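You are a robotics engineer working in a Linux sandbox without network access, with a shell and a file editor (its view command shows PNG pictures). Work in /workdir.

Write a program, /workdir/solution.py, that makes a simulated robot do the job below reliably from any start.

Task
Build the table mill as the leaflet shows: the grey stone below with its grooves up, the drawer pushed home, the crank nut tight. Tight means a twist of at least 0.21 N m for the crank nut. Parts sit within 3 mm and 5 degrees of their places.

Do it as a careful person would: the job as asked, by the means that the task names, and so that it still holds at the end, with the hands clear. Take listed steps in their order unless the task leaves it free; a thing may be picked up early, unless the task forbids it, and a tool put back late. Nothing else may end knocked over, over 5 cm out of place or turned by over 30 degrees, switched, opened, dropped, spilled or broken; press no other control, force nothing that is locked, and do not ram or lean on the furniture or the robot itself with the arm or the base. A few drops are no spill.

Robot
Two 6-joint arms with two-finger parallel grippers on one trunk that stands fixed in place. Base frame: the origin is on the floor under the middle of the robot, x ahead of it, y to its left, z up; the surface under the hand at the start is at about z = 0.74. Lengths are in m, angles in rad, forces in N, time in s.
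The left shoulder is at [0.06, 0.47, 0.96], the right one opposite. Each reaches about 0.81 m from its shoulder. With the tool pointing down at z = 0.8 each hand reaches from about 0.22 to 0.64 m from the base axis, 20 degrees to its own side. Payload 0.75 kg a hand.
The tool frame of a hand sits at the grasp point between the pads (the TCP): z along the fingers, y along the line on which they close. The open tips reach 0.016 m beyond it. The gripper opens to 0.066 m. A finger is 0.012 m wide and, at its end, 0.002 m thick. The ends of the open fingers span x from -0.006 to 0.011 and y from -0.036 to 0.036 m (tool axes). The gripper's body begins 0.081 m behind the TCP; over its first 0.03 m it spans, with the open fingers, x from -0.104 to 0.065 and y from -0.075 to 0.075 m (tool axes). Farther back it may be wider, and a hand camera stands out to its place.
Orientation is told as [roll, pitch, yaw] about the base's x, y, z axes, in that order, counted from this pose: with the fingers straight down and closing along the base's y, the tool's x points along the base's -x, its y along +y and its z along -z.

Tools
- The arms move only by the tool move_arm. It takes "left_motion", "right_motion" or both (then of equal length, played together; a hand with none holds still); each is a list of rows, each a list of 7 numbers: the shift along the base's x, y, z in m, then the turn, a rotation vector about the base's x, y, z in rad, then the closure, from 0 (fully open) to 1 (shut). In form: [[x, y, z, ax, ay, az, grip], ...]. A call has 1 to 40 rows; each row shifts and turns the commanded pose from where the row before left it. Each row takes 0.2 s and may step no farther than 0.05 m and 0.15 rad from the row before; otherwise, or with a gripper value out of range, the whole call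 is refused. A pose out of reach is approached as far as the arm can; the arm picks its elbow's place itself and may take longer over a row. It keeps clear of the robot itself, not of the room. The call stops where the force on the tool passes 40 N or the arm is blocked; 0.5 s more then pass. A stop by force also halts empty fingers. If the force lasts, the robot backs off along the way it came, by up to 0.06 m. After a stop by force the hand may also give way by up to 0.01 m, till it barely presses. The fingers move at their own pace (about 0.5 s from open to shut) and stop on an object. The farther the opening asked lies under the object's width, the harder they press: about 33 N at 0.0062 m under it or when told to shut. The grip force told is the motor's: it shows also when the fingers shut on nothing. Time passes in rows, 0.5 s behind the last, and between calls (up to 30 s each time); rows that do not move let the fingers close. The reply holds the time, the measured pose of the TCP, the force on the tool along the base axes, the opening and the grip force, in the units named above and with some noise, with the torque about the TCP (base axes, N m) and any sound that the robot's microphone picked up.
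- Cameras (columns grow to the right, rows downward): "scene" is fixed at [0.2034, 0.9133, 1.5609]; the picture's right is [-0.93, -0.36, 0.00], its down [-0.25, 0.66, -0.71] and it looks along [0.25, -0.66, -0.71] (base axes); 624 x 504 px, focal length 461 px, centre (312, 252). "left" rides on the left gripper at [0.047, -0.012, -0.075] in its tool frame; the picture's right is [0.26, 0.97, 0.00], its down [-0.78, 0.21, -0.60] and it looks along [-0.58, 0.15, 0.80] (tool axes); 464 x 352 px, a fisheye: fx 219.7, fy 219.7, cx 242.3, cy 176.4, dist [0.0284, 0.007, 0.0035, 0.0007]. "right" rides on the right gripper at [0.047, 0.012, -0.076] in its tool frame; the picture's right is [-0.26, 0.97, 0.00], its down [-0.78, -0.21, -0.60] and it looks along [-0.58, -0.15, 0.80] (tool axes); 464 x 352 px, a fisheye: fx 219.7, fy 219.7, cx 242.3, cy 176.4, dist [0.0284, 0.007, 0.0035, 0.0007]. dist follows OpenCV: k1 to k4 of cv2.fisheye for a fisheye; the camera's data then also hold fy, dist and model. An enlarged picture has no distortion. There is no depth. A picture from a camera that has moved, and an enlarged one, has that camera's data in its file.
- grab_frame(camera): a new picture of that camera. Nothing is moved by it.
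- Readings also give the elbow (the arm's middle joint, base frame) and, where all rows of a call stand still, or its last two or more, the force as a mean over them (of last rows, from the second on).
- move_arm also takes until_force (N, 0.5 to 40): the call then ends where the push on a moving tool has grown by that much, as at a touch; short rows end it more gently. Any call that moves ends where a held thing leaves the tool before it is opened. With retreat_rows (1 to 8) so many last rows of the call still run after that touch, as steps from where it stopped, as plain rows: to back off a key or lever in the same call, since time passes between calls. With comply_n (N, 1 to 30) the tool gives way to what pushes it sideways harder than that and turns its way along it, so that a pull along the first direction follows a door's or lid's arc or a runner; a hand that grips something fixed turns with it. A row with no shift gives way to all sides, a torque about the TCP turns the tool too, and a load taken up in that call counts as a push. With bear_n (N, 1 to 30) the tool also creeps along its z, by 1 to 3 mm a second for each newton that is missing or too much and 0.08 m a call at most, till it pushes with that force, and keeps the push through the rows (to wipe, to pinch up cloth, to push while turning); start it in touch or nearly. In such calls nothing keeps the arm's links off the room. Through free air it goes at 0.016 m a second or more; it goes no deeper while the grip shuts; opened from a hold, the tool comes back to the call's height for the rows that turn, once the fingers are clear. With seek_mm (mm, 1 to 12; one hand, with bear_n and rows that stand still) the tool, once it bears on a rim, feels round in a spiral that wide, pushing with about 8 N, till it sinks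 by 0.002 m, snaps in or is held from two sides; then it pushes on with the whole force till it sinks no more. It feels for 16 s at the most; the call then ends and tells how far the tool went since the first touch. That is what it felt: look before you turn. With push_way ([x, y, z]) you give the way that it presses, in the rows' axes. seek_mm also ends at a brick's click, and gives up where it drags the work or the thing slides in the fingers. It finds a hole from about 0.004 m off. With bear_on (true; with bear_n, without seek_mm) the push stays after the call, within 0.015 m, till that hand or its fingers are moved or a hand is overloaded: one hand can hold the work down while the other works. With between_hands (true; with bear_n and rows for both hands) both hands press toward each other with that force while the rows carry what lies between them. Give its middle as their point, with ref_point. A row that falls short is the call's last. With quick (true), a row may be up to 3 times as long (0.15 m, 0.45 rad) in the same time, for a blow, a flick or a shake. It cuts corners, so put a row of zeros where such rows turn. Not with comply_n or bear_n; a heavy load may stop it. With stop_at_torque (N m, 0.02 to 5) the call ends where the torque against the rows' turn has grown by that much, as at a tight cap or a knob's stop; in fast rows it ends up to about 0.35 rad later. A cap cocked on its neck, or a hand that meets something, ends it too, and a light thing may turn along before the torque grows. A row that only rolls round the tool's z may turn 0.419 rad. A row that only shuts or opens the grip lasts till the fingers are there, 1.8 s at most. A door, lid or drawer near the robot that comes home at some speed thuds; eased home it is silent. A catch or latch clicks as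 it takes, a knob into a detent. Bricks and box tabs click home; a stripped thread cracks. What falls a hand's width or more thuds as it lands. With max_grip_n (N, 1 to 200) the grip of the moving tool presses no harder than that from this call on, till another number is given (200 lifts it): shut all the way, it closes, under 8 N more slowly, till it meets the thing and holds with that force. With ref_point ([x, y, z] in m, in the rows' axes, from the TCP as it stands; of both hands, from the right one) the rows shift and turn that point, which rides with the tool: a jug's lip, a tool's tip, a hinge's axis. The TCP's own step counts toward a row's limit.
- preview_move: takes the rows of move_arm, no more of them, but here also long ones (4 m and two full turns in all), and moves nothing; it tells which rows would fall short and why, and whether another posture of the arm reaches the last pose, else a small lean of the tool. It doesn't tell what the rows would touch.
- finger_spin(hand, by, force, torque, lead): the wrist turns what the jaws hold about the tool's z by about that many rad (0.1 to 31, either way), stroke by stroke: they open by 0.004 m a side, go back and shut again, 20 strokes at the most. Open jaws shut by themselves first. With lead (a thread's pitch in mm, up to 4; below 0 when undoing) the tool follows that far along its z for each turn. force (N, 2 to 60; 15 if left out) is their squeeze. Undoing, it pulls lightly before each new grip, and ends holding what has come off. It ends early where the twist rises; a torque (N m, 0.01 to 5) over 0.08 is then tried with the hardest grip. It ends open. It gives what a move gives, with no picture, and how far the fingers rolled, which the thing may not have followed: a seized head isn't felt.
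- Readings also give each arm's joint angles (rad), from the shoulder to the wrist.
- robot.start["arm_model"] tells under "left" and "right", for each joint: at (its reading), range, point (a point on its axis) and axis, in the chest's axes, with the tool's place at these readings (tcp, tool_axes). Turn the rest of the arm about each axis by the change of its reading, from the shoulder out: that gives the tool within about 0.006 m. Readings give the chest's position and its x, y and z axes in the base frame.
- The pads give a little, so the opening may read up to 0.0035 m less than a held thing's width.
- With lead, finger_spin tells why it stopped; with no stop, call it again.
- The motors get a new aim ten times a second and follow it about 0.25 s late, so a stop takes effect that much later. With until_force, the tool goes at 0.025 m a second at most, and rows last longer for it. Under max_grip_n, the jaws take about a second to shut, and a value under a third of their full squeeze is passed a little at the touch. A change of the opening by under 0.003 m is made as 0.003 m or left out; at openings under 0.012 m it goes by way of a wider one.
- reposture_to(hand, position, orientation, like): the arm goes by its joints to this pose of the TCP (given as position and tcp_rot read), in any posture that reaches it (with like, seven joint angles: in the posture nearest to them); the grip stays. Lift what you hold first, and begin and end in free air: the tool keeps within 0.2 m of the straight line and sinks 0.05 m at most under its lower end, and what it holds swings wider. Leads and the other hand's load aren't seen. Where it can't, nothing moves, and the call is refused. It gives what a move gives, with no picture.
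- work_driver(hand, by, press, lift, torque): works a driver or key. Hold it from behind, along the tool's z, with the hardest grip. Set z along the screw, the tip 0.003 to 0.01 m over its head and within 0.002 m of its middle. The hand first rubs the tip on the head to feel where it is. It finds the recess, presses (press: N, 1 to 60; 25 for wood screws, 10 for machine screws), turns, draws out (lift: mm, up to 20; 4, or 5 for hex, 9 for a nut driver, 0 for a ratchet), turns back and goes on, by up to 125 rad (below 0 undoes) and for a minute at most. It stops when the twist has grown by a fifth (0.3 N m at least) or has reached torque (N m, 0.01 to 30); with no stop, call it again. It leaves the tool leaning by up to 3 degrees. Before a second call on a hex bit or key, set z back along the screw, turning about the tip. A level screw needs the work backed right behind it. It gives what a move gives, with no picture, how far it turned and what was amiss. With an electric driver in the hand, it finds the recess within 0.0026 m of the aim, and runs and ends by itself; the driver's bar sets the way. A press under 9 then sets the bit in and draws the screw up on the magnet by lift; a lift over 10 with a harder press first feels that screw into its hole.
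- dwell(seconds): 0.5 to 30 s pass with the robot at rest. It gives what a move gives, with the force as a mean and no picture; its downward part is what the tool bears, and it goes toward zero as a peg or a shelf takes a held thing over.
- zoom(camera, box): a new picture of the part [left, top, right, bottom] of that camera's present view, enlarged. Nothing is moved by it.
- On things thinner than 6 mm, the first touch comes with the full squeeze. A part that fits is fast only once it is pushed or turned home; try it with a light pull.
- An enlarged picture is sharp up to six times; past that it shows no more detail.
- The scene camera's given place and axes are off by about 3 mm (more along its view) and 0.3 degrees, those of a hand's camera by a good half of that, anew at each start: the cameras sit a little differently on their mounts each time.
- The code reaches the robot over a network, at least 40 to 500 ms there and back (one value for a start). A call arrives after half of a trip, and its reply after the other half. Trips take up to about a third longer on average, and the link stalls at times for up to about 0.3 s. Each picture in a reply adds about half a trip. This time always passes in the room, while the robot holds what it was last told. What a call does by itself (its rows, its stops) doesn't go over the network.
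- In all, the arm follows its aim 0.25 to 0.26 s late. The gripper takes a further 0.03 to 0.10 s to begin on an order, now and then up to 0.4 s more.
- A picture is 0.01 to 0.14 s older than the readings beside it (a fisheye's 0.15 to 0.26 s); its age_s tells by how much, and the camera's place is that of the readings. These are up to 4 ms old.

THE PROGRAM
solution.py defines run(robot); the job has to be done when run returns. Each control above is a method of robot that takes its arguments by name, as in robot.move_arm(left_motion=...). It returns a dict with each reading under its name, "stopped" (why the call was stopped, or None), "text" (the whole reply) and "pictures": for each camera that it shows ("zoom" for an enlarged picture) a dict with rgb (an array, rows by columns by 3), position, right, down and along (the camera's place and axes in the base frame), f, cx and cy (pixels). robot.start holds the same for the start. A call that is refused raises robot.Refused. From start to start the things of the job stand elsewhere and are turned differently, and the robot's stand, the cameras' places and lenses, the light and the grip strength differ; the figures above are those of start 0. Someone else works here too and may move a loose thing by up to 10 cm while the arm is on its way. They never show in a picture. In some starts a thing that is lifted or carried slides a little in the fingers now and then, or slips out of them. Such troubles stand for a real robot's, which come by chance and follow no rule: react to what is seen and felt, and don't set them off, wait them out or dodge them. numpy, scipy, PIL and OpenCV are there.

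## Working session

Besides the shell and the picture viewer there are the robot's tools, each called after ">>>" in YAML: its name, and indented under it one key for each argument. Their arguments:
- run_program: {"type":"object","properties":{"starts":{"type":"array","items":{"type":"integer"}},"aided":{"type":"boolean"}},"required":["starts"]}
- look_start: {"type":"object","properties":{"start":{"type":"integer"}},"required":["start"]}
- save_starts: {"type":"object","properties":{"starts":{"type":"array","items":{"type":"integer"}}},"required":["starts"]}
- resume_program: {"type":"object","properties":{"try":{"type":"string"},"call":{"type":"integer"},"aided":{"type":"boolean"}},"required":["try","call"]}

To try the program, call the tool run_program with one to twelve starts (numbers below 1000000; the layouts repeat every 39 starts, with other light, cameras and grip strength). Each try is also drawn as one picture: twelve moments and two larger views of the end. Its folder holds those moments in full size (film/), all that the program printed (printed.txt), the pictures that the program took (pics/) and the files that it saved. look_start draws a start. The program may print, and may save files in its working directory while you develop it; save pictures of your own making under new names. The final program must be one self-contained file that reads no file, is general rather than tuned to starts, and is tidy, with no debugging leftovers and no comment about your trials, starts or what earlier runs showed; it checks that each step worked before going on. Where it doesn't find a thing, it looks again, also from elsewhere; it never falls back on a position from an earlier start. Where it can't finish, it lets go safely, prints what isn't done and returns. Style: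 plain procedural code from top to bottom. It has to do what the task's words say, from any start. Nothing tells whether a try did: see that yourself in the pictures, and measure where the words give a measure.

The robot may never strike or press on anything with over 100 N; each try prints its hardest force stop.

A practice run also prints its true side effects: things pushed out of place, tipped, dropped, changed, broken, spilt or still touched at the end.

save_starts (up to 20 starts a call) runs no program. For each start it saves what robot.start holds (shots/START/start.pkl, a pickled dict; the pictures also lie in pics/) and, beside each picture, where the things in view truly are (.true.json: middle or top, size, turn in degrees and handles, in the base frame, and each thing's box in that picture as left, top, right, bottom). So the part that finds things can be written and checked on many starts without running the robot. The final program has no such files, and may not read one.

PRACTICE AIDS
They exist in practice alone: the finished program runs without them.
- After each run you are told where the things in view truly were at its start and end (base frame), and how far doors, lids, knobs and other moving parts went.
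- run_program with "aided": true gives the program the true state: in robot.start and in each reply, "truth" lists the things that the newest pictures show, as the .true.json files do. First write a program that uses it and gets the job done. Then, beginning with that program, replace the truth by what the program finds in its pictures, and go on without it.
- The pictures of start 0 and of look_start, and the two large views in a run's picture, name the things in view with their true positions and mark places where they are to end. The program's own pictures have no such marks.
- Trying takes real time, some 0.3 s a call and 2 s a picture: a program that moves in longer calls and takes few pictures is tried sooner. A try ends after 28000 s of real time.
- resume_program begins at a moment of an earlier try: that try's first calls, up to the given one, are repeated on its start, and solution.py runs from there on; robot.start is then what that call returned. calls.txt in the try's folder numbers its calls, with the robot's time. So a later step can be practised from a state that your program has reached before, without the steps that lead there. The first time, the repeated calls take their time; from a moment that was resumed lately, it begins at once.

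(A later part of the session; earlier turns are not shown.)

```bash
cd /workdir && cat src/70_act.py src/80_job.py dev/hooks.py build.sh
```

```text
# ---------------------------------------------------------------- taking and setting down

TIPS = np.array([2.5, 0, 10]) * MM      # between the fingertips, in the tool's frame


def travel(hand, T):
    """Takes the tool to T through free air."""
    at, path = ARM[hand]['q'], []
    for q in plan_way(hand, joints_for(hand, T)):
        shares = np.linspace(0, 1, int(stretch(hand, at, q) / (0.022 if ARM[hand]['held'] else 0.03)) + 3)[1:]
        path += [at + (q - at) * s * s * (3 - 2 * s) for s in shares]
        at = q
    follow(hand, path, 1)


def sees(hand, points, busy, sight):
    """Whether the hand's camera has a good view of the points from where it is, and from across that sight."""
    T = lens_of(hand)['T']
    look = points.mean(0) - T[:3, 3]
    covered = hidden(T[:3, 3], points, fixed_bodies() + busy + hand_bodies(tool_pose(hand), FULL_OPENING, False))
    return unit(look) @ T[:3, 2] > 0.85 and norm(look) < 0.42 and abs(unit(look) @ sight) < 0.75 and covered.mean() < 0.3


def stand_by(hand, busy, points=None, sight=UP):
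    """Gets the idle hand out of the way of the busy bodies, to where it sees the points if there are any."""
    if gap(arm_bodies(hand), busy, 0.045) == 0.045 and (points is None or sees(hand, points, busy, sight)):
        return
    T = plan_lookout(hand, apply(PLACE['base'], [[0, 0, 0.25]]) if points is None else points, busy, sight)
    ARM[hand]['grip'] = 0.0
    travel(hand, home(hand) if T is None else T)


def home(hand):
    side = 1 if hand == 'left' else -1
    return pose([0.1, 0.17 * side, 1.13], rot_z(-1.4 * side) @ TOOL_DOWN)


def grip_prior(hand):
    """How far a held part may have shifted between the fingers."""
    return np.kron(np.eye(2), tool_pose(hand)[:3, :3]) @ spread_of([2 * MM, 1 * MM, 2 * MM], [0.025, 0.05, 0.03])


def check_hold(hand, cameras=(), scale=1.0):
    """Sees how the part sits in the hand."""
    name = ARM[hand]['held']
    if ARM[hand]['width'] > ARM[hand]['held_width'] - 4.5 * MM:
        pics = views(name, hand, cameras)
        for widen in (scale, 4):
            if measure(name, pics, grip_prior(hand) * widen, apply(tool_pose(hand), TIPS)):
                return
    raise Setback(f'the {kind(name)} is not in the hand as it should be')


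def close_on(name, taking, prior):
    """Brings the open hand from nearby round the part, guided by its camera, and shuts it."""
    hand, arm, away = taking['hand'], ARM[taking['hand']], taking['away']
    arm['grip'] = float(max(0, 1 - taking['opening'] / FULL_OPENING))
    planned = PLACE[name]
    travel(hand, shifted(planned @ taking['G'], away))
    if not measure(name, views(name, hand, ['scene']), prior):
        if not any(a['held'] == name for a in ARM.values()):
            RIG['last seen'][name] = PLACE.pop(name)
        raise Setback(f'the {kind(name)} is not where it was')
    moved = difference(PLACE[name], planned)
    if norm(moved[:3]) > 0.012 or norm(moved[3:]) > 0.2:
        raise Setback(f'the {kind(name)} has moved')
    settle(hand, shifted(PLACE[name] @ taking['G'], 0.9 * away), 3 * MM, TIPS, 3, 0.016)
    left = slide(hand, shifted(PLACE[name] @ taking['G'], 0.4 * away), 0.015, point=TIPS)
    measure(name, views(name, hand), prior / 2)
    T = PLACE[name] @ taking['G']
    settle(hand, shifted(T, 0.35 * away), 1.8 * MM, TIPS, 3, 0.035)
    if left > 4 * MM or slide(hand, T, 0.007, point=TIPS, askew=0.05) > 3 * MM:
        slide(hand, shifted(T, away), 0.02)
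        raise Setback(f'the {hand} hand met something on its way to the {kind(name)}')
    settle(hand, T, 1.2 * MM, TIPS, 3, 0.05)
    in_hand = inv(tool_pose(hand)) @ PLACE[name]
    set_opening(hand, 0)
    if abs(arm['width'] - taking['width']) > 5 * MM:
        let_go(hand, taking['opening'], away)
        raise Setback(f'the {hand} hand missed the {kind(name)}')
    in_hand[1, 3] = inv(taking['G'])[1, 3]
    return in_hand


def hold(hand, name, in_hand):
    ARM[hand].update(held=name, in_hand=in_hand, held_width=ARM[hand]['width'])
    carry_along(hand)


def let_go(hand, opening, away):
    relax(hand)
    T = tool_pose(hand)
    ARM[hand]['held'] = None
    set_opening(hand, opening)
    slide(hand, shifted(T, 0.3 * away), 0.007, point=TIPS, askew=0.06)
    slide(hand, shifted(T, away), 0.018, point=TIPS, askew=0.06)


def take(name, taking):
    hand = taking['hand']
    T = PLACE[name] @ taking['G']
    stand_by(OTHER[hand], posed_bodies(hand, [T, shifted(T, taking['away'])], taking['opening']))
    hold(hand, name, close_on(name, taking, lying_prior(name, PLACE[name])))
    slide(hand, shifted(tool_pose(hand), 0.045 * UP), 0.012, 25, ARM[hand]['in_hand'][:3, 3], 0.06)
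    check_hold(hand, ['scene'])


def hand_over(giver, plan):
    name, taker = ARM[giver]['held'], OTHER[giver]
    part = MESH[kind(name)], plan['tool'] @ ARM[giver]['in_hand']
    stand_by(taker, posed_bodies(giver, [plan['tool']], FULL_OPENING) + [part])
    travel(giver, plan['tool'])
    settle(giver, plan['tool'], 4 * MM, tries=2, askew=0.04)
    check_hold(giver, ['scene'])
    in_hand = close_on(name, plan['taking'], spread_of(2.5 * MM, 0.025))
    ARM[giver]['held'] = None
    hold(taker, name, in_hand)
    let_go(giver, plan['opening'], plan['away'])
    check_hold(taker, [giver])


def set_down(hand, plan, clear, entry):
    """Lowers the held part onto its seat. From clear upward it is free of everything, and at entry its fit begins."""
    arm, name, seat = ARM[hand], ARM[hand]['held'], plan['seat']
    m, cameras = MESH[kind(name)], [OTHER[hand], 'scene']

    def tool_at(height, aside=0):
        return shifted(seat, height * UP + aside) @ inv(arm['in_hand'])

    def foot():
        return arm['in_hand'][:3, 3]

    busy = posed_bodies(hand, [tool_at(0), tool_at(clear + 0.03), shifted(tool_at(0), plan['away'])], plan['opening'])
    stand_by(OTHER[hand], busy, apply(shifted(seat, entry * UP), dots(m, 0.012)),
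             unit(apply(seat, m['centre']) - apply(tool_at(0), arm['mount'][:3, 3])))
    travel(hand, tool_at(clear + 0.03))
    check_hold(hand, cameras)
    settle(hand, tool_at(clear + 0.022), 2.5 * MM, foot(), 4, 0.014)
    slide(hand, tool_at(entry + 12 * MM), 0.01, point=foot())
    for attempt in range(7):
        check_hold(hand, cameras, 0.5)
        aside = rot_z(2.4 * attempt)[:, 0] * (attempt > 1) * 1.5 * MM
        settle(hand, tool_at(entry + 9 * MM, aside), 2 * MM, foot(), 3, 0.025)
        slide(hand, tool_at(entry + 3 * MM, aside), 0.004, point=foot(), askew=0.05)
        settle(hand, tool_at(entry + 2 * MM, aside), 1.1 * MM, foot(), 3, 0.05)
        slide(hand, tool_at(-DEEPER.get(kind(name), 1.5) * MM, aside), 0.005, point=foot(), askew=0.08)
        check_hold(hand, cameras)
        off = difference(PLACE[name], seat)
        print(name, 'on seat', (off * 1e3).round(1))
        if off[2] < max(entry - 5 * MM, 2.5 * MM):
            break
        relax(hand)
        slide(hand, tool_at(entry + 14 * MM), 0.008, 10, foot())
    else:
        raise Setback(f'the {kind(name)} does not go onto its seat')
    let_go(hand, plan['opening'], plan['away'])
    ok = measure(name, views(name, hand, cameras), spread_of([2 * MM, 2 * MM, 5 * MM], 0.03))
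    print(name, 'let go', ok, (difference(PLACE[name], seat) * 1e3).round(1))


DEEPER = dict(rynd=8, runner=8, damsel=20, leg=6, frame=6, hopper=6, lid=6, crank=6, nut=3)


def push_drawer():
    """Pushes the drawer home with the fingertips on either side of its knob."""
    opening, ahead = 0.026, PLACE['base'][:3, 0]
    front = apply(PLACE['drawer'], np.array([-25.2, 0, 20]) * MM)
    way = (apply(PLACE['base'], [DRAWER_HOME, 0, 0]) - PLACE['drawer'][:3, 3]) @ ahead
    hands, others = list(ARM), fixed_bodies('drawer')
    turns = [PLACE['base'][:3, :3] @ rot_y(-tilt * DEG) @ TOOL_DOWN @ rot_z(roll) for tilt in (40, 48, 56, 64)
             for roll in (0, np.pi)]
    corners = [max(np.array([[-1.6, 0, 16], [8.5, 0, 16]]) * MM, key=lambda p: R @ p @ ahead) for R in turns]
    tools = np.array([pose(front - R @ p, R) for R, p in zip(turns, corners)])
    stages = [shifted(tools, along * ahead + up * UP) for along, up in ((-0.03, 0.02), (0, 0), (way, 0))]

    def check(h, k):
        room = min(gap(posed_bodies(hands[h], [T[k]], opening), others, floor=True) for T in stages)
        return tightness(room), (hands[h], k)

    costs = np.array([np.max([strain(hand, T) for T in stages], 0) for hand in hands])
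    hand, k = cheapest(costs, check, 16)[1]
    stand_by(OTHER[hand], posed_bodies(hand, [T[k] for T in stages], opening),
             apply(PLACE['drawer'], dots(MESH['drawer'], 0.012)), ahead)
    ARM[hand]['grip'] = 1 - opening / FULL_OPENING
    travel(hand, stages[0][k])
    calibrate(snap(hand))
    settle(hand, shifted(tools[k], -0.02 * ahead), 2 * MM, corners[k], 4)
    slide(hand, shifted(tools[k], -0.004 * ahead), 0.008, point=corners[k])
    left = slide(hand, shifted(tools[k], (way + 0.012) * ahead), 0.008, 25, corners[k], 0.1)
    print('drawer pushed', round(left * 1e3, 1), ARM[hand]['wrench'])
    PLACE['drawer'] = shifted(PLACE['drawer'], (way + 0.012 - left) * ahead)
    T = tool_pose(hand)
    relax(hand)
    slide(hand, shifted(T, -0.035 * ahead + 0.015 * UP), 0.015, point=corners[k], askew=0.1)
    ok = measure('drawer', views('drawer', hand, [OTHER[hand], 'scene']), spread_of([5 * MM, 1 * MM, 0.5 * MM], 0.01))
    print('drawer', ok, (inv(PLACE['base']) @ PLACE['drawer'])[:3, 3] * 1e3)


DRAWER_HOME = -0.059


# ---------------------------------------------------------------- the job

# The leaflet's order: the part, its seat on the base (mm, degrees), and the heights over the seat (mm) at which it
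# is free of everything and at which its fit begins.
STEPS = [('drawer', (-127, 0, 8, 0), 8, 8), ('bed', (0, 0, 60, 0), 8, 8), ('spindle', (0, 0, 44, 0), 40, 24),
         ('rynd', (0, 0, 84, 0), 24, 24), ('runner', (0, 0, 86, 0), 22, 12), ('case', (0, 0, 60, 0), 64, 8),
         ('damsel', (0, 0, 98, 0), 36, 10),
         *[(f'leg{k + 1}', (x, y, 45.5, 0), 15, 15) for k, (x, y) in enumerate(LEG_HOLES)],
         ('frame', (0, 0, 161, 0), 15, 15), ('hopper', (0, 0, 159, 0), 17, 14), ('crank', (*STUD, 66, -90), 32, 32),
         ('lid', (0, 0, 223.5, 0), 8, 8), ('nut', (*STUD, 80, 0), 18, 18)]
LOOKS = [((0.34, 0.42, 0.96), 0, 0.1, 0), ((0.46, 0.44, 0.96), 0, 0.25, -1.3), ((0.50, 0.24, 0.97), -0.45, 0.45, 0),
         ((0.40, 0.12, 0.98), -1.3, 0.35, 0), ((0.33, 0.20, 0.98), -0.7, 0.0, 1.3)]


def look_round(hand):
    """Takes the hand over its half of the mat, and learns the errors of its camera and arm. Returns the pictures."""
    side, arm, pics = 1 if hand == 'left' else -1, ARM[hand], []
    for k, (p, az, tilt, roll) in enumerate(LOOKS):
        arm['grip'] = 0.0 if k % 2 == 0 else 0.5
        travel(hand, pose(np.multiply(p, [1, side, 1]), rot_z(side * az) @ rot_y(-tilt) @ TOOL_DOWN @ rot_z(side * roll)))
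        pics.append((snap(hand), arm['width'], arm['q']))
    calibrate_mount(hand, [(pic, width) for pic, width, _ in pics])
    now = arm['q'], arm['width']
    for pic, width, q in pics:
        arm['width'] = width
        take_reading(hand, chain(hand, q)[0])
        pic.update(T=lens_of(hand)['T'], robot=robot_in_view(hand))
        pic['sure'] = calibrate(pic)
    arm['width'] = now[1]
    return [pic for pic, _, _ in pics if pic['sure']]


def survey():
    for hand in ARM:
        goal = joints_for(hand, home(hand))
        follow(hand, np.linspace(ARM[hand]['q'], goal, 14)[1:])
    if not find_base():
        raise Setback('the base is not to be seen')
    tiles = scene_tiles()
    calibrate_scene(tiles)
    stands = {f'leg{k + 1}': PLACE['rack'] @ pose([0, 0.075 - 0.05 * k, 0]) for k in range(4)}
    PLACE.update(stands, spindle=PLACE['block'])
    names = [step[0] for step in STEPS]
    accept([f for name in names if name not in PLACE for f in finds(name, tiles)], 0.3)
    pics = tiles
    for hand in ARM:
        pics = pics + look_round(hand)
        travel(hand, home(hand))
    for name in names:
        if name in PLACE:
            near = [pic for pic in pics if shows(pic, middle(name))]
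            ok = measure(name, near, lying_prior(name, PLACE[name]), enough=0)
        else:
            print(name, 'not found')


def mount(name, seat, clear, entry):
    seats, rise = seat @ twins(name), clear + 0.02
    for _ in range(4):
        hand = next((hand for hand in ARM if ARM[hand]['held'] == name), None)
        if hand is None:
            cost, taking = plan_fetching(name, seats, rise)
            take(name, taking)
            continue
        in_hand, width = ARM[hand]['in_hand'], ARM[hand]['held_width']
        cost, plan = plan_setting(hand, name, in_hand, width, seats, rise)
        if cost > 12:
            other, passing = plan_passing(hand, name, in_hand, width, finishing(name, seats, rise))
            if other < cost:
                if 'taking' in passing:
                    hand_over(hand, passing)
                else:
                    set_down(hand, passing, 0.005, 0.005)
                continue
        set_down(hand, plan, clear, entry)
        return


def seat_of(name, x, y, z, yaw):
    """Where the part is to sit, given where those that bear it have come to stand."""
    seat = PLACE['base'] @ pose(np.array([x, y, z]) * MM, rot_z(yaw * DEG))
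    bearers = dict(rynd=[('spindle', 64)], runner=[('rynd', 0)], damsel=[('spindle', 64)], lid=[('hopper', 72)],
                   frame=[(f'leg{k + 1}', 130) for k in range(4)], hopper=[('frame', 0)]).get(name)
    if bearers:
        seat[:2, 3] = np.mean([apply(PLACE[other], height * MM * UP) for other, height in bearers], 0)[:2]
    return seat


def build(steps):
    for name, where, clear, entry in steps:
        for attempt in range(3):
            try:
                mount(name, seat_of(name, *where), clear * MM, entry * MM)
                break
            except Setback as setback:
                print(setback)
        else:
            return
        if name == 'drawer':
            push_drawer()


def run(robot):
    connect(robot)
    RIG['last seen'] = {}
    survey()
    build(STEPS)


# ---- development hooks
import os, sys, time, pickle, copy, traceback
os.makedirs('dbg', exist_ok=True)
np.set_printoptions(precision=1, suppress=True, linewidth=200)
cv2.setNumThreads(1)
DEV = dict(n=0, t=0.0, log=open('log.txt', 'w'), depth=0, k=0, cpu=time.process_time())
def fmt(x): return '[' + ' '.join(f'{v:.1f}'.replace('-0.0', '0').replace('.0', '') for v in x) + ']' if isinstance(x, np.ndarray) and x.ndim == 1 else str(x)
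def log(*a):
    DEV['log'].write(f"[{DEV['n']} {DEV['t']:.0f} {time.process_time() - DEV['cpu']:.0f}]" + ' ' * DEV['depth'] + ' ' + ' '.join(' '.join(map(fmt, a)).split()) + '\n'); DEV['log'].flush()
class Proxy:
    def __init__(s, r): s.r = r; s.start = r.start; s.Refused = r.Refused
    def __getattr__(s, name):
        f = getattr(s.r, name)
        def call(**k):
            r = f(**k); DEV['n'] += 1; DEV['t'] = r.get('t', DEV['t'])
            if name not in ('grab_frame', 'zoom'):
                extra = [l for l in r['text'].split('\n') if l and not l.startswith(('t:', 'left_', 'right_', 'chest')) and 'joints allow' not in l]
                if extra or r['stopped']: log('REPLY', r['stopped'], extra)
            return r
        return call
def traced(name, show=None, state=False):
    f = globals()[name]
    def g(*a, **k):
        if state: save_state(name)
        log('>', name, *[x for x in a if isinstance(x, (str, float, int))]); DEV['depth'] += 1
        try: r = f(*a, **k)
        except Setback as e: log('! Setback', e); raise
        finally: DEV['depth'] -= 1
        if show: log('<', name, show(r, *a, **k))
        return r
    globals()[name] = g
def flat(t): return [y for x in t for y in flat(x)] if isinstance(t, tuple) else [t]
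def quiet(name, show):
    f = globals()[name]
    def g(*a, **k):
        n = DEV['n']; r = f(*a, **k); log(name, f"({DEV['n'] - n})", *flat(show(r, *a, **k))); return r
    globals()[name] = g
def save_state(tag):
    rig = {k: v for k, v in RIG.items() if k not in ('robot', 'scene')}
    slim = lambda p: {k: v for k, v in p.items() if k in ('T', 'f', 'dist', 'c', 'valid', 'robot') and k != 'robot'}
    pickle.dump(dict(ARM={h: dict(a, lens=slim(a['lens'])) for h, a in ARM.items()}, PLACE=PLACE, RIG=dict(rig, scene=slim(RIG['scene']))), open(f"dbg/state_{DEV['n']}.pkl", 'wb'))
def overlay(pic, bodies, others, tag, crop=None):
    im = np.clip(255 * (pic['image'] / 255) ** 0.8, 0, 255).astype(np.uint8)
    im = cv2.resize(im, None, fx=2, fy=2, interpolation=cv2.INTER_CUBIC)
    for B, O, col in ((others, bodies, (0, 200, 255)), (bodies, others, (0, 255, 0))):
        if B:
            u = ((project(pic, outline(pic, B, O, gap=2, most=1500)[0]) + .5) * 2).astype(int)
            ok = (u[:, 0] >= 0) & (u[:, 1] >= 0) & (u[:, 0] < im.shape[1]) & (u[:, 1] < im.shape[0]); im[u[ok, 1], u[ok, 0]] = col
    if pic.get('camera') != 'scene': im = im[::-1, ::-1]
    cv2.imwrite(f"dbg/{DEV['n']:04d}_{tag}_{pic.get('camera')}.jpg", im[..., ::-1], [1, 85])
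_align = align
def align(*a, **k):
    DEV['fit'] = _align(*a, **k); return DEV['fit']
_measure = measure
def measure(name, pics, prior, *a, **k):
    T0 = PLACE[name]; c = MESH[kind(name)]['centre']; r = _measure(name, pics, prior, *a, **k); f = DEV['fit']
    each = [refine([p], [(MESH[kind(name)], f['motion'] @ T0)], all_but(name), apply(T0, c), prior * 1e-3, np.zeros(prior.shape[1]), (1,), 300) for p in pics[:4]]
    log('measure', name, r, f"score {f['score']:.2f}", ' '.join(f"{p['camera'][0]}:{e['score']:.2f}/{e['count']}" for p, e in zip(pics, each)), 'moved', difference(f['motion'] @ T0 @ pose(c), T0 @ pose(c)) * 1e3)
    if DRAW or not r:
        for p in pics[:3]: overlay(p, [(MESH[kind(name)], f['motion'] @ T0)], all_but(name), name)
    return r
_calibrate = calibrate
def calibrate(pic, *a):
    h = pic['camera']; T0 = tool_pose(h); r = _calibrate(pic, *a); f = DEV['fit']
    log('calibrate', h, r, f"score {f['score']:.2f}/{f['count']}", difference(tool_pose(h), T0) * 1e3, 'r', ARM[h]['error'][12:] * 1e3)
    if not r: overlay(pic, all_but(), [], 'cal')
    return r
_send = send
def send(hand, aims, rest=0, **o):
    r = _send(hand, aims, rest, **o); a = ARM[hand]
    print(hand, a['held'], *np.r_[a['q'], a['aim'], a['slack'], a['wrench'], a['width']].round(4), file=DEV.setdefault('j', open('joints.txt', 'a')), flush=True)
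    return r
def tilt_of(T): return round(np.degrees(np.arccos(-T[2, 2])))
DRAW = True
quiet('settle', lambda r, h, T, within=0, point=(0, 0, 0), *a, **k: (h, miss(h, T, point) * 1e3))
quiet('slide', lambda r, h, T, stride=0, push=0, point=(0, 0, 0), *a, **k: (h, f'left {r * 1e3:.1f}', miss(h, T, point) * 1e3, ARM[h]['wrench'][:3]))
quiet('travel', lambda r, h, T: (h, miss(h, T, (0, 0, 0)) * 1e3))
quiet('relax', lambda r, h, *a: (h, ARM[h]['wrench'][:3]))
quiet('set_opening', lambda r, h, w: (h, f"{w * 1e3:.1f} -> {ARM[h]['width'] * 1e3:.1f}"))
quiet('calibrate_mount', lambda r, h, s: (h, difference(ARM[h]['mount'], ARM[h]['told_mount']) * 1e3, DEV['fit']['score']))
quiet('plan_fetching', lambda r, name, *a: (name, round(r[0], 1), r[1] and (r[1]['hand'], 'tilt', tilt_of(PLACE[name] @ r[1]['G']), 'camz', round((PLACE[name] @ r[1]['G'])[2, 0], 2), 'w', round(r[1]['width'] * 1e3, 1), 'at', r[1]['G'][:3, 3] * 1e3)))
_accept = accept
def accept(found, least):
    _accept(found, least)
    for name in sorted({f[2] for f in found}):
        log('finds', name, name in PLACE, *[f"{s:.2f}@{(apply(T, MESH[kind(name)]['centre'])[:2] * 1e3).round()}" for s, T, n in sorted(found, key=lambda f: -f[0]) if n == name][:5])
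for _n in ('survey', 'take', 'hand_over', 'set_down', 'push_drawer'): traced(_n, state=_n != 'survey')
traced('mount', state=True)
_print = print
def print(*a, **k):
    if 'file' not in k: log('PRINT', *a)
    if 'file' in k or not QUIET: _print(*a, **k)
QUIET = True
_run = run
def run(robot):
    try: (main if 'main' in globals() else _run)(Proxy(robot))
    except Exception: log(traceback.format_exc()); _print(traceback.format_exc()[-300:])
    save_state('end'); log('END')
def restore(robot, path):
    s = pickle.load(open(path, 'rb')); ARM.update(s['ARM']); PLACE.update(s['PLACE']); RIG.update(s['RIG'], robot=robot); DEV['n'] = int(path.split('_')[-1][:-4])
#!/bin/bash
# ./build.sh [extra files]  -> dev build;  ./build.sh final -> final build
cd /workdir
if [ "$1" = final ]; then cat src/*.py > solution.py; else (echo "import os; os.environ['OMP_NUM_THREADS']=os.environ['OPENBLAS_NUM_THREADS']='1'"; cat src/*.py dev/hooks.py "$@") > solution.py; fi
python3 -c "import ast;ast.parse(open('/workdir/solution.py').read())"
```

```bash
cd /workdir && cat src/30_vision.py src/55_find.py
```

```text
# ---------------------------------------------------------------- pictures and rays

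def picture(data):
    """A picture with its camera's pose and its colour gradients."""
    R = np.array([data['right'], data['down'], data['along']], float).T
    image = cv2.GaussianBlur(data['rgb'].astype(np.float32), (0, 0), 0.8)
    light = cv2.GaussianBlur(image.mean(2), (0, 0), 3)
    valid = np.ones(light.shape, np.uint8)
    dist = data['dist'] if data.get('model') == 'fisheye' else None
    if dist is not None:
        v, u = np.indices(light.shape)
        valid = (np.hypot(u - data['cx'], v - data['cy']) < 1.08 * data['f']).astype(np.uint8)
    valid = cv2.erode(valid, np.ones((7, 7)), borderType=cv2.BORDER_CONSTANT, borderValue=0)
    return dict(T=pose(data['position'], Rotation.from_matrix(R).as_matrix()), f=data['f'], dist=dist, image=image,
                c=np.array([data['cx'], data['cy']]) - 0.5, valid=valid, gain=1 / (light + 30), robot=[],
                gx=cv2.Sobel(image, -1, 1, 0) / 8, gy=cv2.Sobel(image, -1, 0, 1) / 8)


def project(pic, points):
    X = (points - pic['T'][:3, 3]) @ pic['T'][:3, :3]
    if pic['dist'] is None:
        return X[..., :2] / np.maximum(X[..., 2:], 1e-4) * pic['f'] + pic['c']
    r = np.maximum(np.hypot(X[..., 0], X[..., 1]), 1e-9)
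    a = np.arctan2(r, X[..., 2])
    a = a * np.polyval(np.r_[pic['dist'][::-1], 1], a * a)
    return X[..., :2] * (a / r * pic['f'])[..., None] + pic['c']


def pixel(pic, layer, u):
    """The values of an array at the nearest pixels."""
    h, w = pic['valid'].shape
    return layer[np.clip(u[..., 1] + 0.5, 0, h - 1).astype(int), np.clip(u[..., 0] + 0.5, 0, w - 1).astype(int)]


def hidden(eye, points, bodies, slack=0.5 * MM):
    """Which points lie behind one of the bodies, (mesh, pose) pairs, as seen from eye."""
    out = np.zeros(len(points), bool)
    rays = points - eye
    length = norm(rays)
    rays = rays / length[:, None]
    for m, T in bodies:
        to = apply(T, m['centre']) - eye
        along = np.clip(rays @ to, 0, length)
        near = np.nonzero(~out & (norm(rays * along[:, None] - to) < m['radius']))[0]
        if len(near):
            corners = (apply(T, m['V']) - eye)[m['F']]
            a, b, c = corners.transpose(1, 0, 2)
            walls = np.array([np.cross(b, c), np.cross(c, a), np.cross(a, b)])
            volume = (walls[0] * a).sum(1)
            front = volume < -1e-14
            walls = (walls[:, front] / volume[front, None]).astype(np.float32)
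            ends = (rays[near] * (length[near, None] - slack)).astype(np.float32)
            u, v, w = ends @ walls[0].T, ends @ walls[1].T, ends @ walls[2].T
            out[near] = ((u >= 0) & (v >= 0) & (w >= 0) & (u + v + w > 1)).any(1)
    return out


def outline(pic, bodies, others, gap=3.0, most=700):
    """Points on the edges of the bodies that the picture shows, with the edges' directions."""
    eye = pic['T'][:3, 3]
    starts, ends = [], []
    for m, T in bodies:
        front = ((apply(inv(T), eye) - m['V'][m['F'][:, 0]]) * m['N']).sum(1)[m['sides']] > 0
        E = m['E'][(m['drawn'] & front.any(1)) | (front[:, 0] != front[:, 1])]
        starts.append(apply(T, m['V'][E[:, 0]]))
        ends.append(apply(T, m['V'][E[:, 1]]))
    a, b = np.concatenate(starts), np.concatenate(ends)
    total = np.r_[0, np.cumsum(norm(unit(a - eye) - unit(b - eye)) * pic['f'] + 1e-9)]
    at = np.arange(0.5, total[-1], max(gap, total[-1] / (5 * most)))
    k = np.searchsorted(total, at) - 1
    points = a[k] + (b - a)[k] * ((at - total[k]) / (total[k + 1] - total[k]))[:, None]
    seen = np.nonzero(pixel(pic, pic['valid'], project(pic, points)))[0]
    seen = seen[~hidden(eye, points[seen], pic['robot'] + others + bodies)]
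    if len(seen) > most:
        seen = seen[np.linspace(0, len(seen) - 1, most).astype(int)]
    return points[seen], unit(b - a)[k[seen]]


def linearise(pic, points, along, centre):
    """Pixels, edge normals, and the pixels' change under a small motion about centre."""
    u = project(pic, points)
    J = np.stack([(project(pic, points + e * 1e-5) - u) / 1e-5 for e in np.eye(3)], -1)
    t = unit((J @ along[:, :, None])[..., 0])
    return u, np.c_[-t[:, 1], t[:, 0]], np.concatenate([J, np.cross((points - centre)[:, None], J)], -1)


def edge_peaks(pic, u, n, reach):
    """Offsets and strengths of the picture's edges along the normals."""
    s = np.arange(-reach - 1, reach + 2)
    at = (u[:, None] + s[:, None] * n[:, None]).astype(np.float32)
    gx, gy = [cv2.remap(pic[k], at, None, cv2.INTER_CUBIC, borderMode=cv2.BORDER_REPLICATE) for k in ('gx', 'gy')]
    nx, ny = n[:, 0, None, None], n[:, 1, None, None]
    across, along = norm(gx * nx + gy * ny), norm(gy * nx - gx * ny)
    left, mid, right = across[:, :-2], across[:, 1:-1], across[:, 2:]
    peak = (mid > left) & (mid >= right)
    offset = s[1:-1] + np.where(peak, 0.5 * (left - right) / np.minimum(left - 2 * mid + right, -1e-6), 0)
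    g = np.maximum(mid - 1.5 * along[:, 1:-1], 0) * pixel(pic, pic['gain'] * pic['valid'], at[:, 1:-1])
    return offset, peak * g * g / (g * g + 0.045 ** 2)


def edge_maps(pic, spread):
    """For eight edge directions, how near each pixel is to such an edge."""
    if spread not in pic:
        maps = []
        size = 2 * int(2 * spread) + 1
        for a in np.arange(8) * np.pi / 8:
            c, s = np.cos(a), np.sin(a)
            across, along = norm(pic['gx'] * c + pic['gy'] * s), norm(pic['gy'] * c - pic['gx'] * s)
            g = np.maximum(across - 1.2 * along, 0) * pic['gain'] * pic['valid']
            g = (g * g / (g * g + 0.05 ** 2)).astype(np.float32)
            wide = cv2.dilate(g, cv2.getStructuringElement(cv2.MORPH_ELLIPSE, (size // 2 | 1, size // 2 | 1)))
            wide = cv2.GaussianBlur(wide, (0, 0), spread / 2)
            maps.append((wide - 0.6 * cv2.GaussianBlur(wide, (0, 0), 3 * spread + 3)) * pic['valid'])
        pic[spread] = np.array(maps)
    return pic[spread]


def edge_votes(pic, u, n, spread):
    """The edge maps' values at pixels u (..., points, 2) for edges with normals n."""
    maps = edge_maps(pic, spread)
    _, h, w = maps.shape
    k = np.round(np.arctan2(n[:, 1], n[:, 0]) / (np.pi / 8)).astype(int) % 8
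    return maps[k, np.clip(u[..., 1] + 0.5, 0, h - 1).astype(int), np.clip(u[..., 0] + 0.5, 0, w - 1).astype(int)]


# ---------------------------------------------------------------- fitting models to pictures

def spread_of(shift, turn):
    """A prior as a matrix whose columns are standard deviations of the motion."""
    return np.diag(np.r_[np.broadcast_to(shift, 3), np.broadcast_to(turn, 3)].astype(float))


def rough_guesses(pic, bodies, others, centre, prior, count):
    """The likeliest motions of the bodies within the prior, by random search on the edge maps."""
    points, along = outline(pic, bodies, others, most=260)
    if len(points) < 12:
        return []
    u, n, J = linearise(pic, points, along, centre)
    J = (J @ prior).astype(np.float32)
    size, axes = np.linalg.eigh(np.einsum('nij,nik->jk', J, J) / len(u))
    size = np.sqrt(np.maximum(size, 1e-9))
    if size.max() < 1.5:
        return []
    rng = np.random.default_rng(0)
    z = rng.normal(size=(2500, prior.shape[1])) * 1.2
    for spread in (5, 3, 3, 2, 2):
        at = u + (z.astype(np.float32) @ J.reshape(-1, J.shape[2]).T).reshape(len(z), -1, 2)
        z = z[np.argsort(0.002 * (z * z).sum(1) - edge_votes(pic, at, n, spread).mean(1))]
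        best = []
        far = np.ones(len(z), bool)
        while far.any() and len(best) < 16:
            best.append(z[far.argmax()])
            far &= norm((z - best[-1]) @ axes * size) > spread
        best = np.array(best)
        noise = rng.normal(size=(70, *best.shape)) * np.minimum(0.4 * spread / size, 0.7) @ axes.T
        z = np.r_[best, (best + noise).reshape(-1, best.shape[1])]
    return list(best[:count])


def refine(pics, bodies, others, centre, prior, z, widths, most=700):
    """Draws the bodies' edges onto the pictures' edges. z is the motion in units of the prior."""
    fit = dict(motion=np.eye(4), score=0.0, count=0, support=0.0, info=np.zeros((6, 6)), z=z)
    for width in widths:
        motion = twist(prior @ z, centre)
        moved = [(m, motion @ T) for m, T in bodies]
        rows, offsets, strengths = [], [], []
        for pic in pics:
            points, along = outline(pic, moved, others, most=most)
            if len(points):
                u, n, J = linearise(pic, points, along, apply(motion, centre))
                offset, strength = edge_peaks(pic, u, n, int(2.5 * width + 2))
                rows.append((n[:, None] @ J)[:, 0])
                offsets.append(offset)
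                strengths.append(strength)
        if sum(map(len, rows)) < 8:
            return fit
        J, offset, strength = np.concatenate(rows), np.concatenate(offsets), np.concatenate(strengths)
        A = J @ prior
        step = np.zeros(len(z))
        for sigma in np.geomspace(width, max(0.6 * width, 0.6), 6):
            w = strength * np.exp(-0.5 * ((offset - (A @ step)[:, None]) / sigma) ** 2)
            total = w.sum(1)
            target = (w * offset).sum(1) / (total + 1e-9)
            weight = total / (total + 0.25) / (4 * sigma * sigma)
            H = A.T @ (A * weight[:, None]) + np.eye(len(z))
            step = np.linalg.solve(H, A.T @ (weight * target) - z)
        z = z + step
        match = (strength * np.exp(-0.5 * (offset - (A @ step)[:, None]) ** 2)).max(1)
        fit = dict(motion=twist(prior @ z, centre), score=match.mean(), count=len(J), support=match.sum(),
                   info=J.T @ (J * weight[:, None]), z=z)
    return fit


def merit(fit):
    return fit['score'] * fit['count'] / (fit['count'] + 15) - 0.002 * fit['z'] @ fit['z']


def align(pics, bodies, others, centre, prior, enough=1.0):
    """The common motion of the bodies that makes them agree best with the pictures.
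    The search goes farther afield unless the nearest fit scores enough."""
    fits = [refine(pics, bodies, others, centre, prior, np.zeros(prior.shape[1]), (4, 2, 1.2), 300)]
    if fits[0]['score'] < enough:
        for pic in pics:
            fits += [refine(pics, bodies, others, centre, prior, z, (2.5, 1.2), 300)
                     for z in rough_guesses(pic, bodies, others, centre, prior, 4 - len(pics) // 2)]
    return refine(pics, bodies, others, centre, prior, max(fits, key=merit)['z'], (1.5, 1.0))


# ---------------------------------------------------------------- finding things

def grid(centre, span, spacing):
    steps = np.arange(-span, span + spacing / 2, spacing)
    x, y = np.meshgrid(centre[0] + steps, centre[1] + steps)
    return np.c_[x.ravel(), y.ravel(), np.full(x.size, MAT_TOP)]


def beyond_mat(points):
    """The level way from the mat to each point."""
    m, T = MESH['mat'], PLACE['mat']
    local = apply(inv(T), points) - m['centre']
    return (local - np.clip(local, -m['half'], m['half'])) * [1, 1, 0] @ T[:3, :3].T


def rests(name):
    """The orientations in which a thing can lie on a level top, the upright one first."""
    m = MESH[kind(name)]
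    planes = ConvexHull(m['V']).equations
    feet = m['mass_centre'] - planes[:, :3] * (planes @ np.r_[m['mass_centre'], 1])[:, None]
    steady = (feet @ planes[:, :3].T + planes[:, 3]).max(1) < 1e-6
    downs = [-UP]
    for down in planes[steady, :3]:
        if (twins(name)[:, :3, :3] @ down @ np.transpose(downs)).max() < np.cos(15 * DEG):
            downs.append(down)
    return [turn_between(unit(down + [1e-6, 0, 0]), -UP) for down in downs]


def laid(m, R, spots):
    """Poses of a thing that lies over the spots: on the mat, on the table, or tipped over the mat's edge."""
    V = (m['V'] - m['mass_centre']) @ R.T
    height = -V[:, 2].min()
    out = beyond_mat(spots)
    foot = norm(out)[:, None] + unit(out) @ V[V[:, 2] < 3 * MM - height].T
    off = norm(out) > 0
    tipped = off & (foot.min(1) < 0)
    angle = tipped * np.arcsin((MAT_TOP - TABLE_TOP) / np.maximum(foot.max(1), 0.02))
    tip = Rotation.from_rotvec(np.cross(UP, unit(out)) * angle[:, None]).as_matrix()
    T = np.tile(np.eye(4), (len(spots), 1, 1))
    T[:, :3, :3] = tip @ R
    T[:, :3, 3] = spots - out + (tip @ (out + height * UP - R @ m['mass_centre'])[..., None])[..., 0]
    T[off & ~tipped, 2, 3] -= MAT_TOP - TABLE_TOP
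    return T


def votes(pic, bodies, poses, spacing):
    """How well the picture's edges agree with the bodies (in their own frame) at each of some alike poses."""
    T = poses[len(poses) // 2]
    points, along = outline(dict(pic, robot=[], valid=np.ones((1, 1))), [(m, T @ X) for m, X in bodies], [], 1, 70)
    normals = linearise(pic, points, along, T[:3, 3])[1]
    points = poses[:, :3, :3] @ apply(inv(T), points).T + poses[:, :3, 3:]
    width = 0.6 * spacing * pic['f'] / norm(T[:3, 3] - pic['T'][:3, 3])
    spread = 2 if width < 2.5 else 3 if width < 4 else 5
    return edge_votes(pic, project(pic, points.transpose(0, 2, 1)), normals, spread).mean(1)


def guesses(name, pic, orientations):
    """The likeliest poses of a thing in the area of the table that the picture was taken of."""
    m = MESH[kind(name)]
    spacing = np.clip(m['radius'] / 8, 3 * MM, 7 * MM)
    spots = grid(*pic['area'], spacing)
    found = []
    for R in orientations:
        fold = FOLD[kind(name)] if abs(R[2, 2]) > 0.99 else 1
        turns = 1 if fold == ROUND else int(2 * np.pi / fold * m['radius'] / (1.4 * spacing)) + 1
        for yaw in np.arange(turns) * 2 * np.pi / fold / turns:
            poses = laid(m, rot_z(yaw) @ R, spots)
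            score = votes(pic, [(m, np.eye(4))], poses, spacing)
            for _ in range(4):
                best = score.argmax()
                found.append((score[best], poses[best], pic))
                score[norm(spots - spots[best]) < 0.5 * m['radius']] = -1
    return found


def lying_prior(name, T, shift=3 * MM):
    """How far a thing that lies near T may be from it."""
    m = MESH[kind(name)]
    over_edge = norm(beyond_mat(apply(T, m['V']))).max() > 0.4 * m['radius']
    tilt, height = (0.12, 3 * MM) if over_edge else (0.04, 1.5 * MM) if lean(T) > 0.2 else (0.01, 1 * MM)
    yaw = 0 if FOLD[kind(name)] == ROUND and lean(T) < 0.1 else shift / m['radius']
    return spread_of([shift, shift, height], [tilt, tilt, yaw])


def shows(pic, point):
    return pixel(pic, pic['valid'], project(pic, point)) and norm(point - pic['T'][:3, 3]) < 0.0018 * pic['f']


def judged(name, T, pic, pics):
    """A guess drawn onto the edges: its merit and its pose."""
    m = MESH[kind(name)]
    centre = apply(T, m['centre'])
    fit = refine([pic], [(m, T)], all_but(name), centre, lying_prior(name, T), np.zeros(6), (4, 2.5, 1.5), 200)
    more = [p for p in pics if p is not pic and p['camera'] != pic['camera'] and shows(p, centre)][:3]
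    fit = refine([pic] + more, [(m, T)], all_but(name), centre, lying_prior(name, T), fit['z'], (2, 1), 300)
    T = fit['motion'] @ T
    return fit['score'] * fit['count'] / (fit['count'] + 20), T


def finds(name, pics, upright=True):
    """The best fits of a thing anywhere in the pictures' areas."""
    orientations = rests(name)[:1] if upright else rests(name)[1:]
    found = sorted((g for pic in pics if 'area' in pic for g in guesses(name, pic, orientations)), key=lambda g: -g[0])
    m, kept = MESH[kind(name)], []
    for _, T, pic in found:
        alike = sum(norm(apply(T, m['centre']) - apply(K, m['centre'])) < 0.6 * m['radius'] for K, _ in kept)
        if len(kept) < 12 and alike < 3 and not clashes(name, T):
            kept.append((T, pic))
    return [(*judged(name, T, pic, pics), name) for T, pic in kept]


def clashes(name, T):
    """Whether the thing, at T, would stand where something else is known to be."""
    m = MESH[kind(name)]
    points = apply(T, dots(m, 5 * MM))
    for other, X in all_but(name, 'mat'):
        if norm(apply(X, other['centre']) - apply(T, m['centre'])) < other['radius'] + m['radius']:
            inside = (np.abs(apply(inv(X), points) - other['centre']) < other['half'] - 4 * MM).all(1)
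            if inside.any() and np.mean(tree(other).query(apply(inv(X), points[inside]))[0] < 9 * MM) * inside.mean() > 0.3:
                return True
    return False


def accept(found, least):
    """Takes the best fits that don't get in each other's way."""
    for score, T, name in sorted(found, key=lambda f: -f[0]):
        if score > least and name not in PLACE and not clashes(name, T):
            PLACE[name] = T


def find_base():
    """Finds the base with its mat and stands, and sets the scene camera right by them."""
    pic = snap('scene')
    kit = dict(base=np.eye(4), mat=np.eye(4), rack=pose([-0.175, -0.395, 0]), block=pose([-0.175, 0.365, 0]))
    bodies = [(MESH[name], X) for name, X in kit.items()]
    spots = grid([0.55, 0.05], 0.3, 8 * MM)
    fits = []
    for yaw in np.arange(-9, 10, 1.5) * DEG:
        poses = shifted(np.tile(pose(R=rot_z(yaw)), (len(spots), 1, 1)), spots)
        score = votes(pic, bodies, poses, 10 * MM) + votes(pic, bodies[:1], poses, 10 * MM)
        for T in poses[np.argsort(-score)[:2]]:
            fit = refine([pic], [(m, T @ X) for m, X in bodies], [], T[:3, 3],
                         spread_of([0.01, 0.01, 0.002], [0.004, 0.004, 0.02]), np.zeros(6), (4, 2, 1))
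            fits.append((fit['score'], fit['motion'] @ T))
    score, T = max(fits, key=lambda f: f[0])
    level = pose([*T[:2, 3], MAT_TOP], rot_z(heading(T[:3, 0])))
    if score > 0.25:
        PLACE.update({name: level @ X for name, X in kit.items()})
        RIG['scene']['T'] = level @ inv(T) @ RIG['scene']['T']
    return score > 0.25


def scene_tile(centre, span=0.135):
    pic = snap('scene', np.r_[centre[:2], MAT_TOP + 0.02], span + 0.075)
    return [] if pic is None else [dict(pic, area=(centre, span))]


def scene_tiles():
    """Enlarged pictures of the mat and of the table round it."""
    return [pic for x in (-0.165, 0.105) for y in (-0.445, -0.175, 0.095, 0.365)
            for pic in scene_tile(apply(PLACE['base'], [x, y, 0]))]


def calibrate_scene(pics):
    fit = refine(pics, bodies_of(FIXTURES), all_but(*FIXTURES), PLACE['base'][:3, 3], spread_of(0.003, 0.005),
                 np.zeros(6), (3, 2, 1, 1))
    RIG['scene']['T'] = inv(fit['motion']) @ RIG['scene']['T']
    for pic in pics:
        pic['T'] = RIG['scene']['T']
```

```bash
cd /workdir && cut -c1-200 runs/020_start0/log.txt | tail -42; echo ------; cut -c1-200 runs/020_start5/log.txt | tail -50; ls runs/020_start5/dbg | tail -30
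```

```text
[38 99 33]   settle (2) left [0.9 -1.1 0.9 -12.9 -0.9 4.4]
[40 102 33]   slide (2) left left -0.4 [1 -0.4 0.4 13.1 10.8 4.2] [0.9 0.2 2.8]
[41 102 33]   calibrate left True score 0.61/205 [0.6 -0.5 0.2 4.9 -2.2 2] r [0.5 -0.2 -0.4 3.8 -1.1 3.6]
[41 102 33]   measure drawer True score 0.73 l:0.72/268 moved [-0.2 -0.7 -0.4 -1.3 2.5 0]
[43 104 33]   settle (2) left [1.3 -0.9 1.4 -2.2 10.5 3.3]
[45 107 33]   slide (2) left left -0.1 [0.5 0.3 0.2 2.2 11.2 5.9] [-4.1 5.8 2.6]
[45 107 33]   settle (0) left [0.5 0.3 0.2 2.2 11.2 5.9]
[46 108 33]   set_opening (1) left 0.0 -> 2.9
[51 116 33]   slide (5) left left -0.4 [-1.2 -0.4 -0.4 -26.3 -11.5 -10.9] [-0.7 1.4 -3.5]
[52 116 33]   calibrate left True score 0.66/281 [-0.3 0 -0.6 1.2 1.6 1.6] r [0 -0.1 -0.6 2.1 0.9 2.5]
[53 116 33]   measure drawer True score 0.66 l:0.67/228 s:0.66/300 moved [-1.5 -0.6 1.2 -8.5 -7.2 -10.4]
[53 116 33]  > set_down left 0.008 0.008
[54 124 34]   REPLY None ["right hand out of reach, approached as far as the arm can: row 26 (row 26: the arm would meet the robot's body; short by 0.006 m and 0.0 rad)"]
[54 124 34]   travel (1) right [12.7 11.5 -11.5 -2.6 24.4 -44.3]
[55 134 36]   travel (1) left [1.5 -0.4 -5.3 18.8 39.6 7.7]
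[56 134 36]   calibrate left True score 0.68/700 [1.4 1.7 0.9 -0.3 -1.2 -1] r [0.7 0.9 0.5 -0.3 -1.4 -0.7]
[57 134 36]   calibrate right True score 0.59/579 [0.2 -2.6 -2.8 -6.8 0.4 -0.3] r [0.3 -1.1 -1.4 -2.7 -2.3 -1.5]
[58 134 36]   measure drawer True score 0.62 l:0.56/227 r:0.63/248 s:0.66/300 moved [0.7 0.1 -0.9 -4.8 2.9 5.6]
[59 136 36]   settle (1) left [-0.3 -0.9 0.4 -3.1 3 -2.8]
[60 138 36]   slide (1) left left 0.6 [-0.4 1.8 -0.8 6.7 9.2 -0.9] [1.1 0.6 2.4]
[61 138 36]   calibrate left True score 0.65/666 [0.5 0 0.2 0.7 0.7 0.1] r [0.8 0.7 0.5 0.4 -0.6 -0.5]
[62 138 36]   calibrate right True score 0.58/573 [-0.1 0.1 -0.6 -0.9 -1.8 -0.2] r [0.3 -1.2 -1.6 -3 -3.6 -1.4]
[63 138 36]   measure drawer True score 0.64 l:0.57/227 r:0.65/253 s:0.67/300 moved [-0.2 0.1 -0.2 -1.6 0.8 -0.2]
[64 140 36]   settle (1) left [1.3 0.4 1.1 8.1 6.9 2.3]
[65 142 36]   slide (1) left left 0.4 [0.9 -0.3 -0.2 6.3 4.3 4.8] [-0.4 -0.7 2.5]
[65 142 36]   settle (0) left [0.9 -0.3 -1.2 6.3 4.3 4.8]
[68 145 36]   slide (3) left left 1.2 [-0.2 0.9 -1.2 4.9 0.5 4.9] [-6.7 5.6 3.3]
[69 145 36]   calibrate left True score 0.69/575 [0.7 0.2 0.4 0.7 -0.4 0.5] r [1 0.6 0.6 0.9 -0.8 0.2]
[70 145 36]   calibrate right True score 0.58/539 [-0.2 -0.1 -0.5 -0.6 -0.8 -0.5] r [0.2 -1.1 -1.7 -3.1 -3.7 -1.4]
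[71 145 37]   measure drawer True score 0.63 l:0.63/228 r:0.64/244 s:0.64/300 moved [0.2 0.1 0.2 3.2 -5.6 0.9]
[71 145 37]   PRINT drawer on seat [1.5 -0.9 0.2 -1.2 -5.3 -3.9]
[73 149 37]   relax (2) left [0.3 -0.3 -0.3]
[74 150 37]   set_opening (1) left 13.9 -> 13.7
[77 154 37]   slide (3) left left 0.3 [0 0 0.3 -11.1 -5.8 -0.9] [2.7 -2.8 -4]
[79 157 37]   slide (2) left left 0.1 [-0.4 0 0.1 -13.6 -9.7 -1] [1.6 -0.7 -4.8]
[80 157 37]   calibrate left True score 0.66/700 [-0.2 0.3 0 -0.7 1.3 -1.2] r [0.3 0.5 0.2 -0.1 0.6 -1]
[81 157 37]   calibrate right True score 0.62/621 [0 -0.2 -0.1 -0.2 -0.2 -0.2] r [0.2 -1.2 -1.6 -3 -3.6 -1.5]
[82 157 37]   measure drawer True score 0.69 l:0.70/257 r:0.65/298 s:0.70/300 moved [0.4 -0.2 -0.5 -2.3 -2.8 -2.5]
[82 157 37]   PRINT drawer let go True [0.5 0.1 0.1 1.8 -4.4 -5.7]
[82 157 37] > push_drawer
[82 157 37] Traceback (most recent call last): File "solution.py", line 1845, in run try: (main if 'main' in globals() else _run)(Proxy(robot)) ~~~~~~~~~~~~~~~~~~~~~~~~~~~~~~~~~~~~~~~^^^^^^^^^^^^^^ Fi
[82 157 37] END
------
[32 74 29]  calibrate right True score 0.55/700 [-1.9 0.7 -0.1 1.6 2.6 1.4] r [-0.8 0 0.1 1.2 1.1 0.9]
[33 80 29]  travel (1) right [-3.4 -1.4 1 -28.5 6.7 5.3]
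[33 80 29]  measure drawer True score 0.71 s:0.80/253 s:0.78/219 s:0.80/189 l:0.67/126 moved [0 0.4 0.2 0.1 2 -5.5]
[33 80 29]  measure bed True score 0.71 s:0.72/202 s:0.74/244 s:0.72/208 l:0.60/149 moved [0.3 -1.1 -0.9 -0.9 -0.4 0]
[33 80 29]  measure spindle True score 0.62 s:0.65/44 s:0.69/38 l:0.63/24 l:0.25/13 moved [-0.4 1 0.3 -0.4 0.8 0]
[33 80 30]  measure rynd True score 0.72 s:0.70/166 s:0.70/140 l:0.79/126 l:0.67/112 moved [0.1 -0.1 -0.1 1.8 1.2 0]
[33 80 30]  measure runner True score 0.87 s:0.88/282 s:0.89/240 s:0.91/242 s:0.92/166 moved [0 -0.2 -0.2 -1.1 -0.9 0]
[33 80 30]  measure case True score 0.75 s:0.78/300 s:0.78/300 s:0.76/300 l:0.58/300 moved [-0.1 0.4 0.3 1.8 0.3 2.1]
[33 80 30]  measure damsel True score 0.60 s:0.58/98 l:0.63/63 l:0.51/21 moved [0 0.6 0.5 0 0.3 0]
[33 80 30]  measure leg1 True score 0.66 s:0.68/131 s:0.69/112 r:0.53/72 moved [-0.2 -0.4 0.3 -2.9 2.1 0]
[33 80 30]  measure leg2 True score 0.57 s:0.64/68 s:0.61/58 r:0.55/56 r:0.47/68 moved [-0.3 -0.4 0.1 1.9 2.5 0]
[33 80 30]  measure leg3 True score 0.55 s:0.53/62 s:0.50/56 r:0.69/74 r:0.48/59 moved [-0.1 -0.3 0.3 0.5 0.9 0]
[33 80 31]  measure leg4 True score 0.62 s:0.55/53 s:0.64/25 r:0.67/78 moved [-0.1 -0.2 0.4 -2.1 0.8 0]
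[33 80 31]  measure frame True score 0.74 s:0.80/300 s:0.78/300 s:0.82/300 s:0.79/300 moved [0 -0.2 0 0.6 -2.1 1.5]
[33 80 31]  measure hopper True score 0.68 s:0.78/300 s:0.73/300 s:0.67/134 s:0.76/300 moved [0 -0.2 -0.1 0.1 -0.5 0.9]
[33 80 31]  measure crank True score 0.64 s:0.67/200 s:0.67/170 l:0.54/136 moved [0.1 1.3 1.1 1.5 2.6 -2]
[33 80 32]  measure lid True score 0.77 s:0.79/264 s:0.79/231 s:0.78/196 s:0.77/268 moved [0 1 0.6 -0.2 0.3 2.6]
[33 80 32]  measure nut True score 0.70 s:0.78/89 s:0.75/76 s:0.74/65 s:0.69/54 moved [-0.1 -0.7 -0.5 -0.4 2.7 -15.8]
[33 80 32] > mount drawer 0.008 0.008
[33 80 33]  plan_fetching (0) drawer 3.4 left tilt 23 camz -0.38 w 4.0 at [-3.5 -24 36.2]
[33 80 33]  > take drawer
[34 89 33]   travel (1) left [6.1 -8.2 18.1 -34.1 -1.5 9.7]
[35 89 33]   calibrate left True score 0.63/422 [-1.4 -2.5 1.7 -8.2 0.8 -1.5] r [-0.4 -1.5 0.7 -4.6 2.6 -0.7]
[36 89 33]   measure drawer True score 0.67 l:0.63/300 s:0.71/300 moved [0 0.2 0.1 0.1 -2.3 -12.6]
[37 91 34]   settle (1) left [1.9 -1.5 3.4 -5 -1.4 -8.7]
[39 94 34]   slide (2) left left -0.9 [0.9 0.6 1.2 0.4 0.5 -7.3] [-5.8 10.6 1.8]
[40 94 34]   calibrate left True score 0.61/389 [-0.1 -0.7 0.6 -3.1 1.5 0.6] r [-0.3 -1.6 0.7 -5.3 3.2 -0.1]
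[40 94 34]   measure drawer True score 0.68 l:0.67/300 moved [0.2 -0.3 -0.5 -3.5 -3.7 -2.6]
[41 95 34]   settle (1) left [-0.7 0.5 -2.4 4.8 -2.5 -10.5]
[45 99 34]   slide (4) left left -0.6 [-0.6 -0.5 0.6 1.7 -2.4 -7] [1.2 -3.9 1.3]
[45 99 34]   settle (0) left [-0.6 -0.5 0.6 1.7 -2.4 -7]
[46 100 34]   set_opening (1) left 0.0 -> 2.9
[51 106 34]   slide (5) left left -0.4 [-0.1 -0.2 -0.4 -30.4 -10.8 -1.5] [0.5 0 -5]
[52 106 34]   calibrate left True score 0.67/438 [0.2 -0.2 0.6 -3.8 2 0.6] r [0 -0.7 0.6 -4.6 2.6 0.5]
[53 106 34]   measure drawer True score 0.54 l:0.58/300 s:0.49/300 moved [-0.9 0.5 1.1 1.3 -1.6 12.5]
[53 106 34]  > set_down left 0.008 0.008
[53 106 36]   ! Setback no clear way for the right arm
[53 106 36]  ! Setback no clear way for the right arm
[53 106 36] PRINT no clear way for the right arm
[53 106 36] > mount drawer 0.008 0.008
[53 106 36]  > set_down left 0.008 0.008
[53 106 37]   ! Setback no clear way for the right arm
[53 106 37]  ! Setback no clear way for the right arm
[53 106 37] PRINT no clear way for the right arm
[53 106 37] > mount drawer 0.008 0.008
[53 106 37]  > set_down left 0.008 0.008
[53 106 39]   ! Setback no clear way for the right arm
[53 106 39]  ! Setback no clear way for the right arm
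[53 106 39] PRINT no clear way for the right arm
[53 106 39] END
0033_case_scene.jpg
0033_crank_left.jpg
0033_crank_scene.jpg
0033_damsel_left.jpg
0033_damsel_scene.jpg
0033_drawer_scene.jpg
0033_frame_scene.jpg
0033_hopper_scene.jpg
0033_leg1_right.jpg
0033_leg1_scene.jpg
0033_leg2_right.jpg
0033_leg2_scene.jpg
0033_leg3_right.jpg
0033_leg3_scene.jpg
0033_leg4_right.jpg
0033_leg4_scene.jpg
0033_lid_scene.jpg
0033_nut_scene.jpg
0033_runner_scene.jpg
0033_rynd_left.jpg
0033_rynd_scene.jpg
0033_spindle_left.jpg
0033_spindle_scene.jpg
0036_drawer_left.jpg
0036_drawer_scene.jpg
0040_drawer_left.jpg
0053_drawer_left.jpg
0053_drawer_scene.jpg
state_33.pkl
state_53.pkl
```

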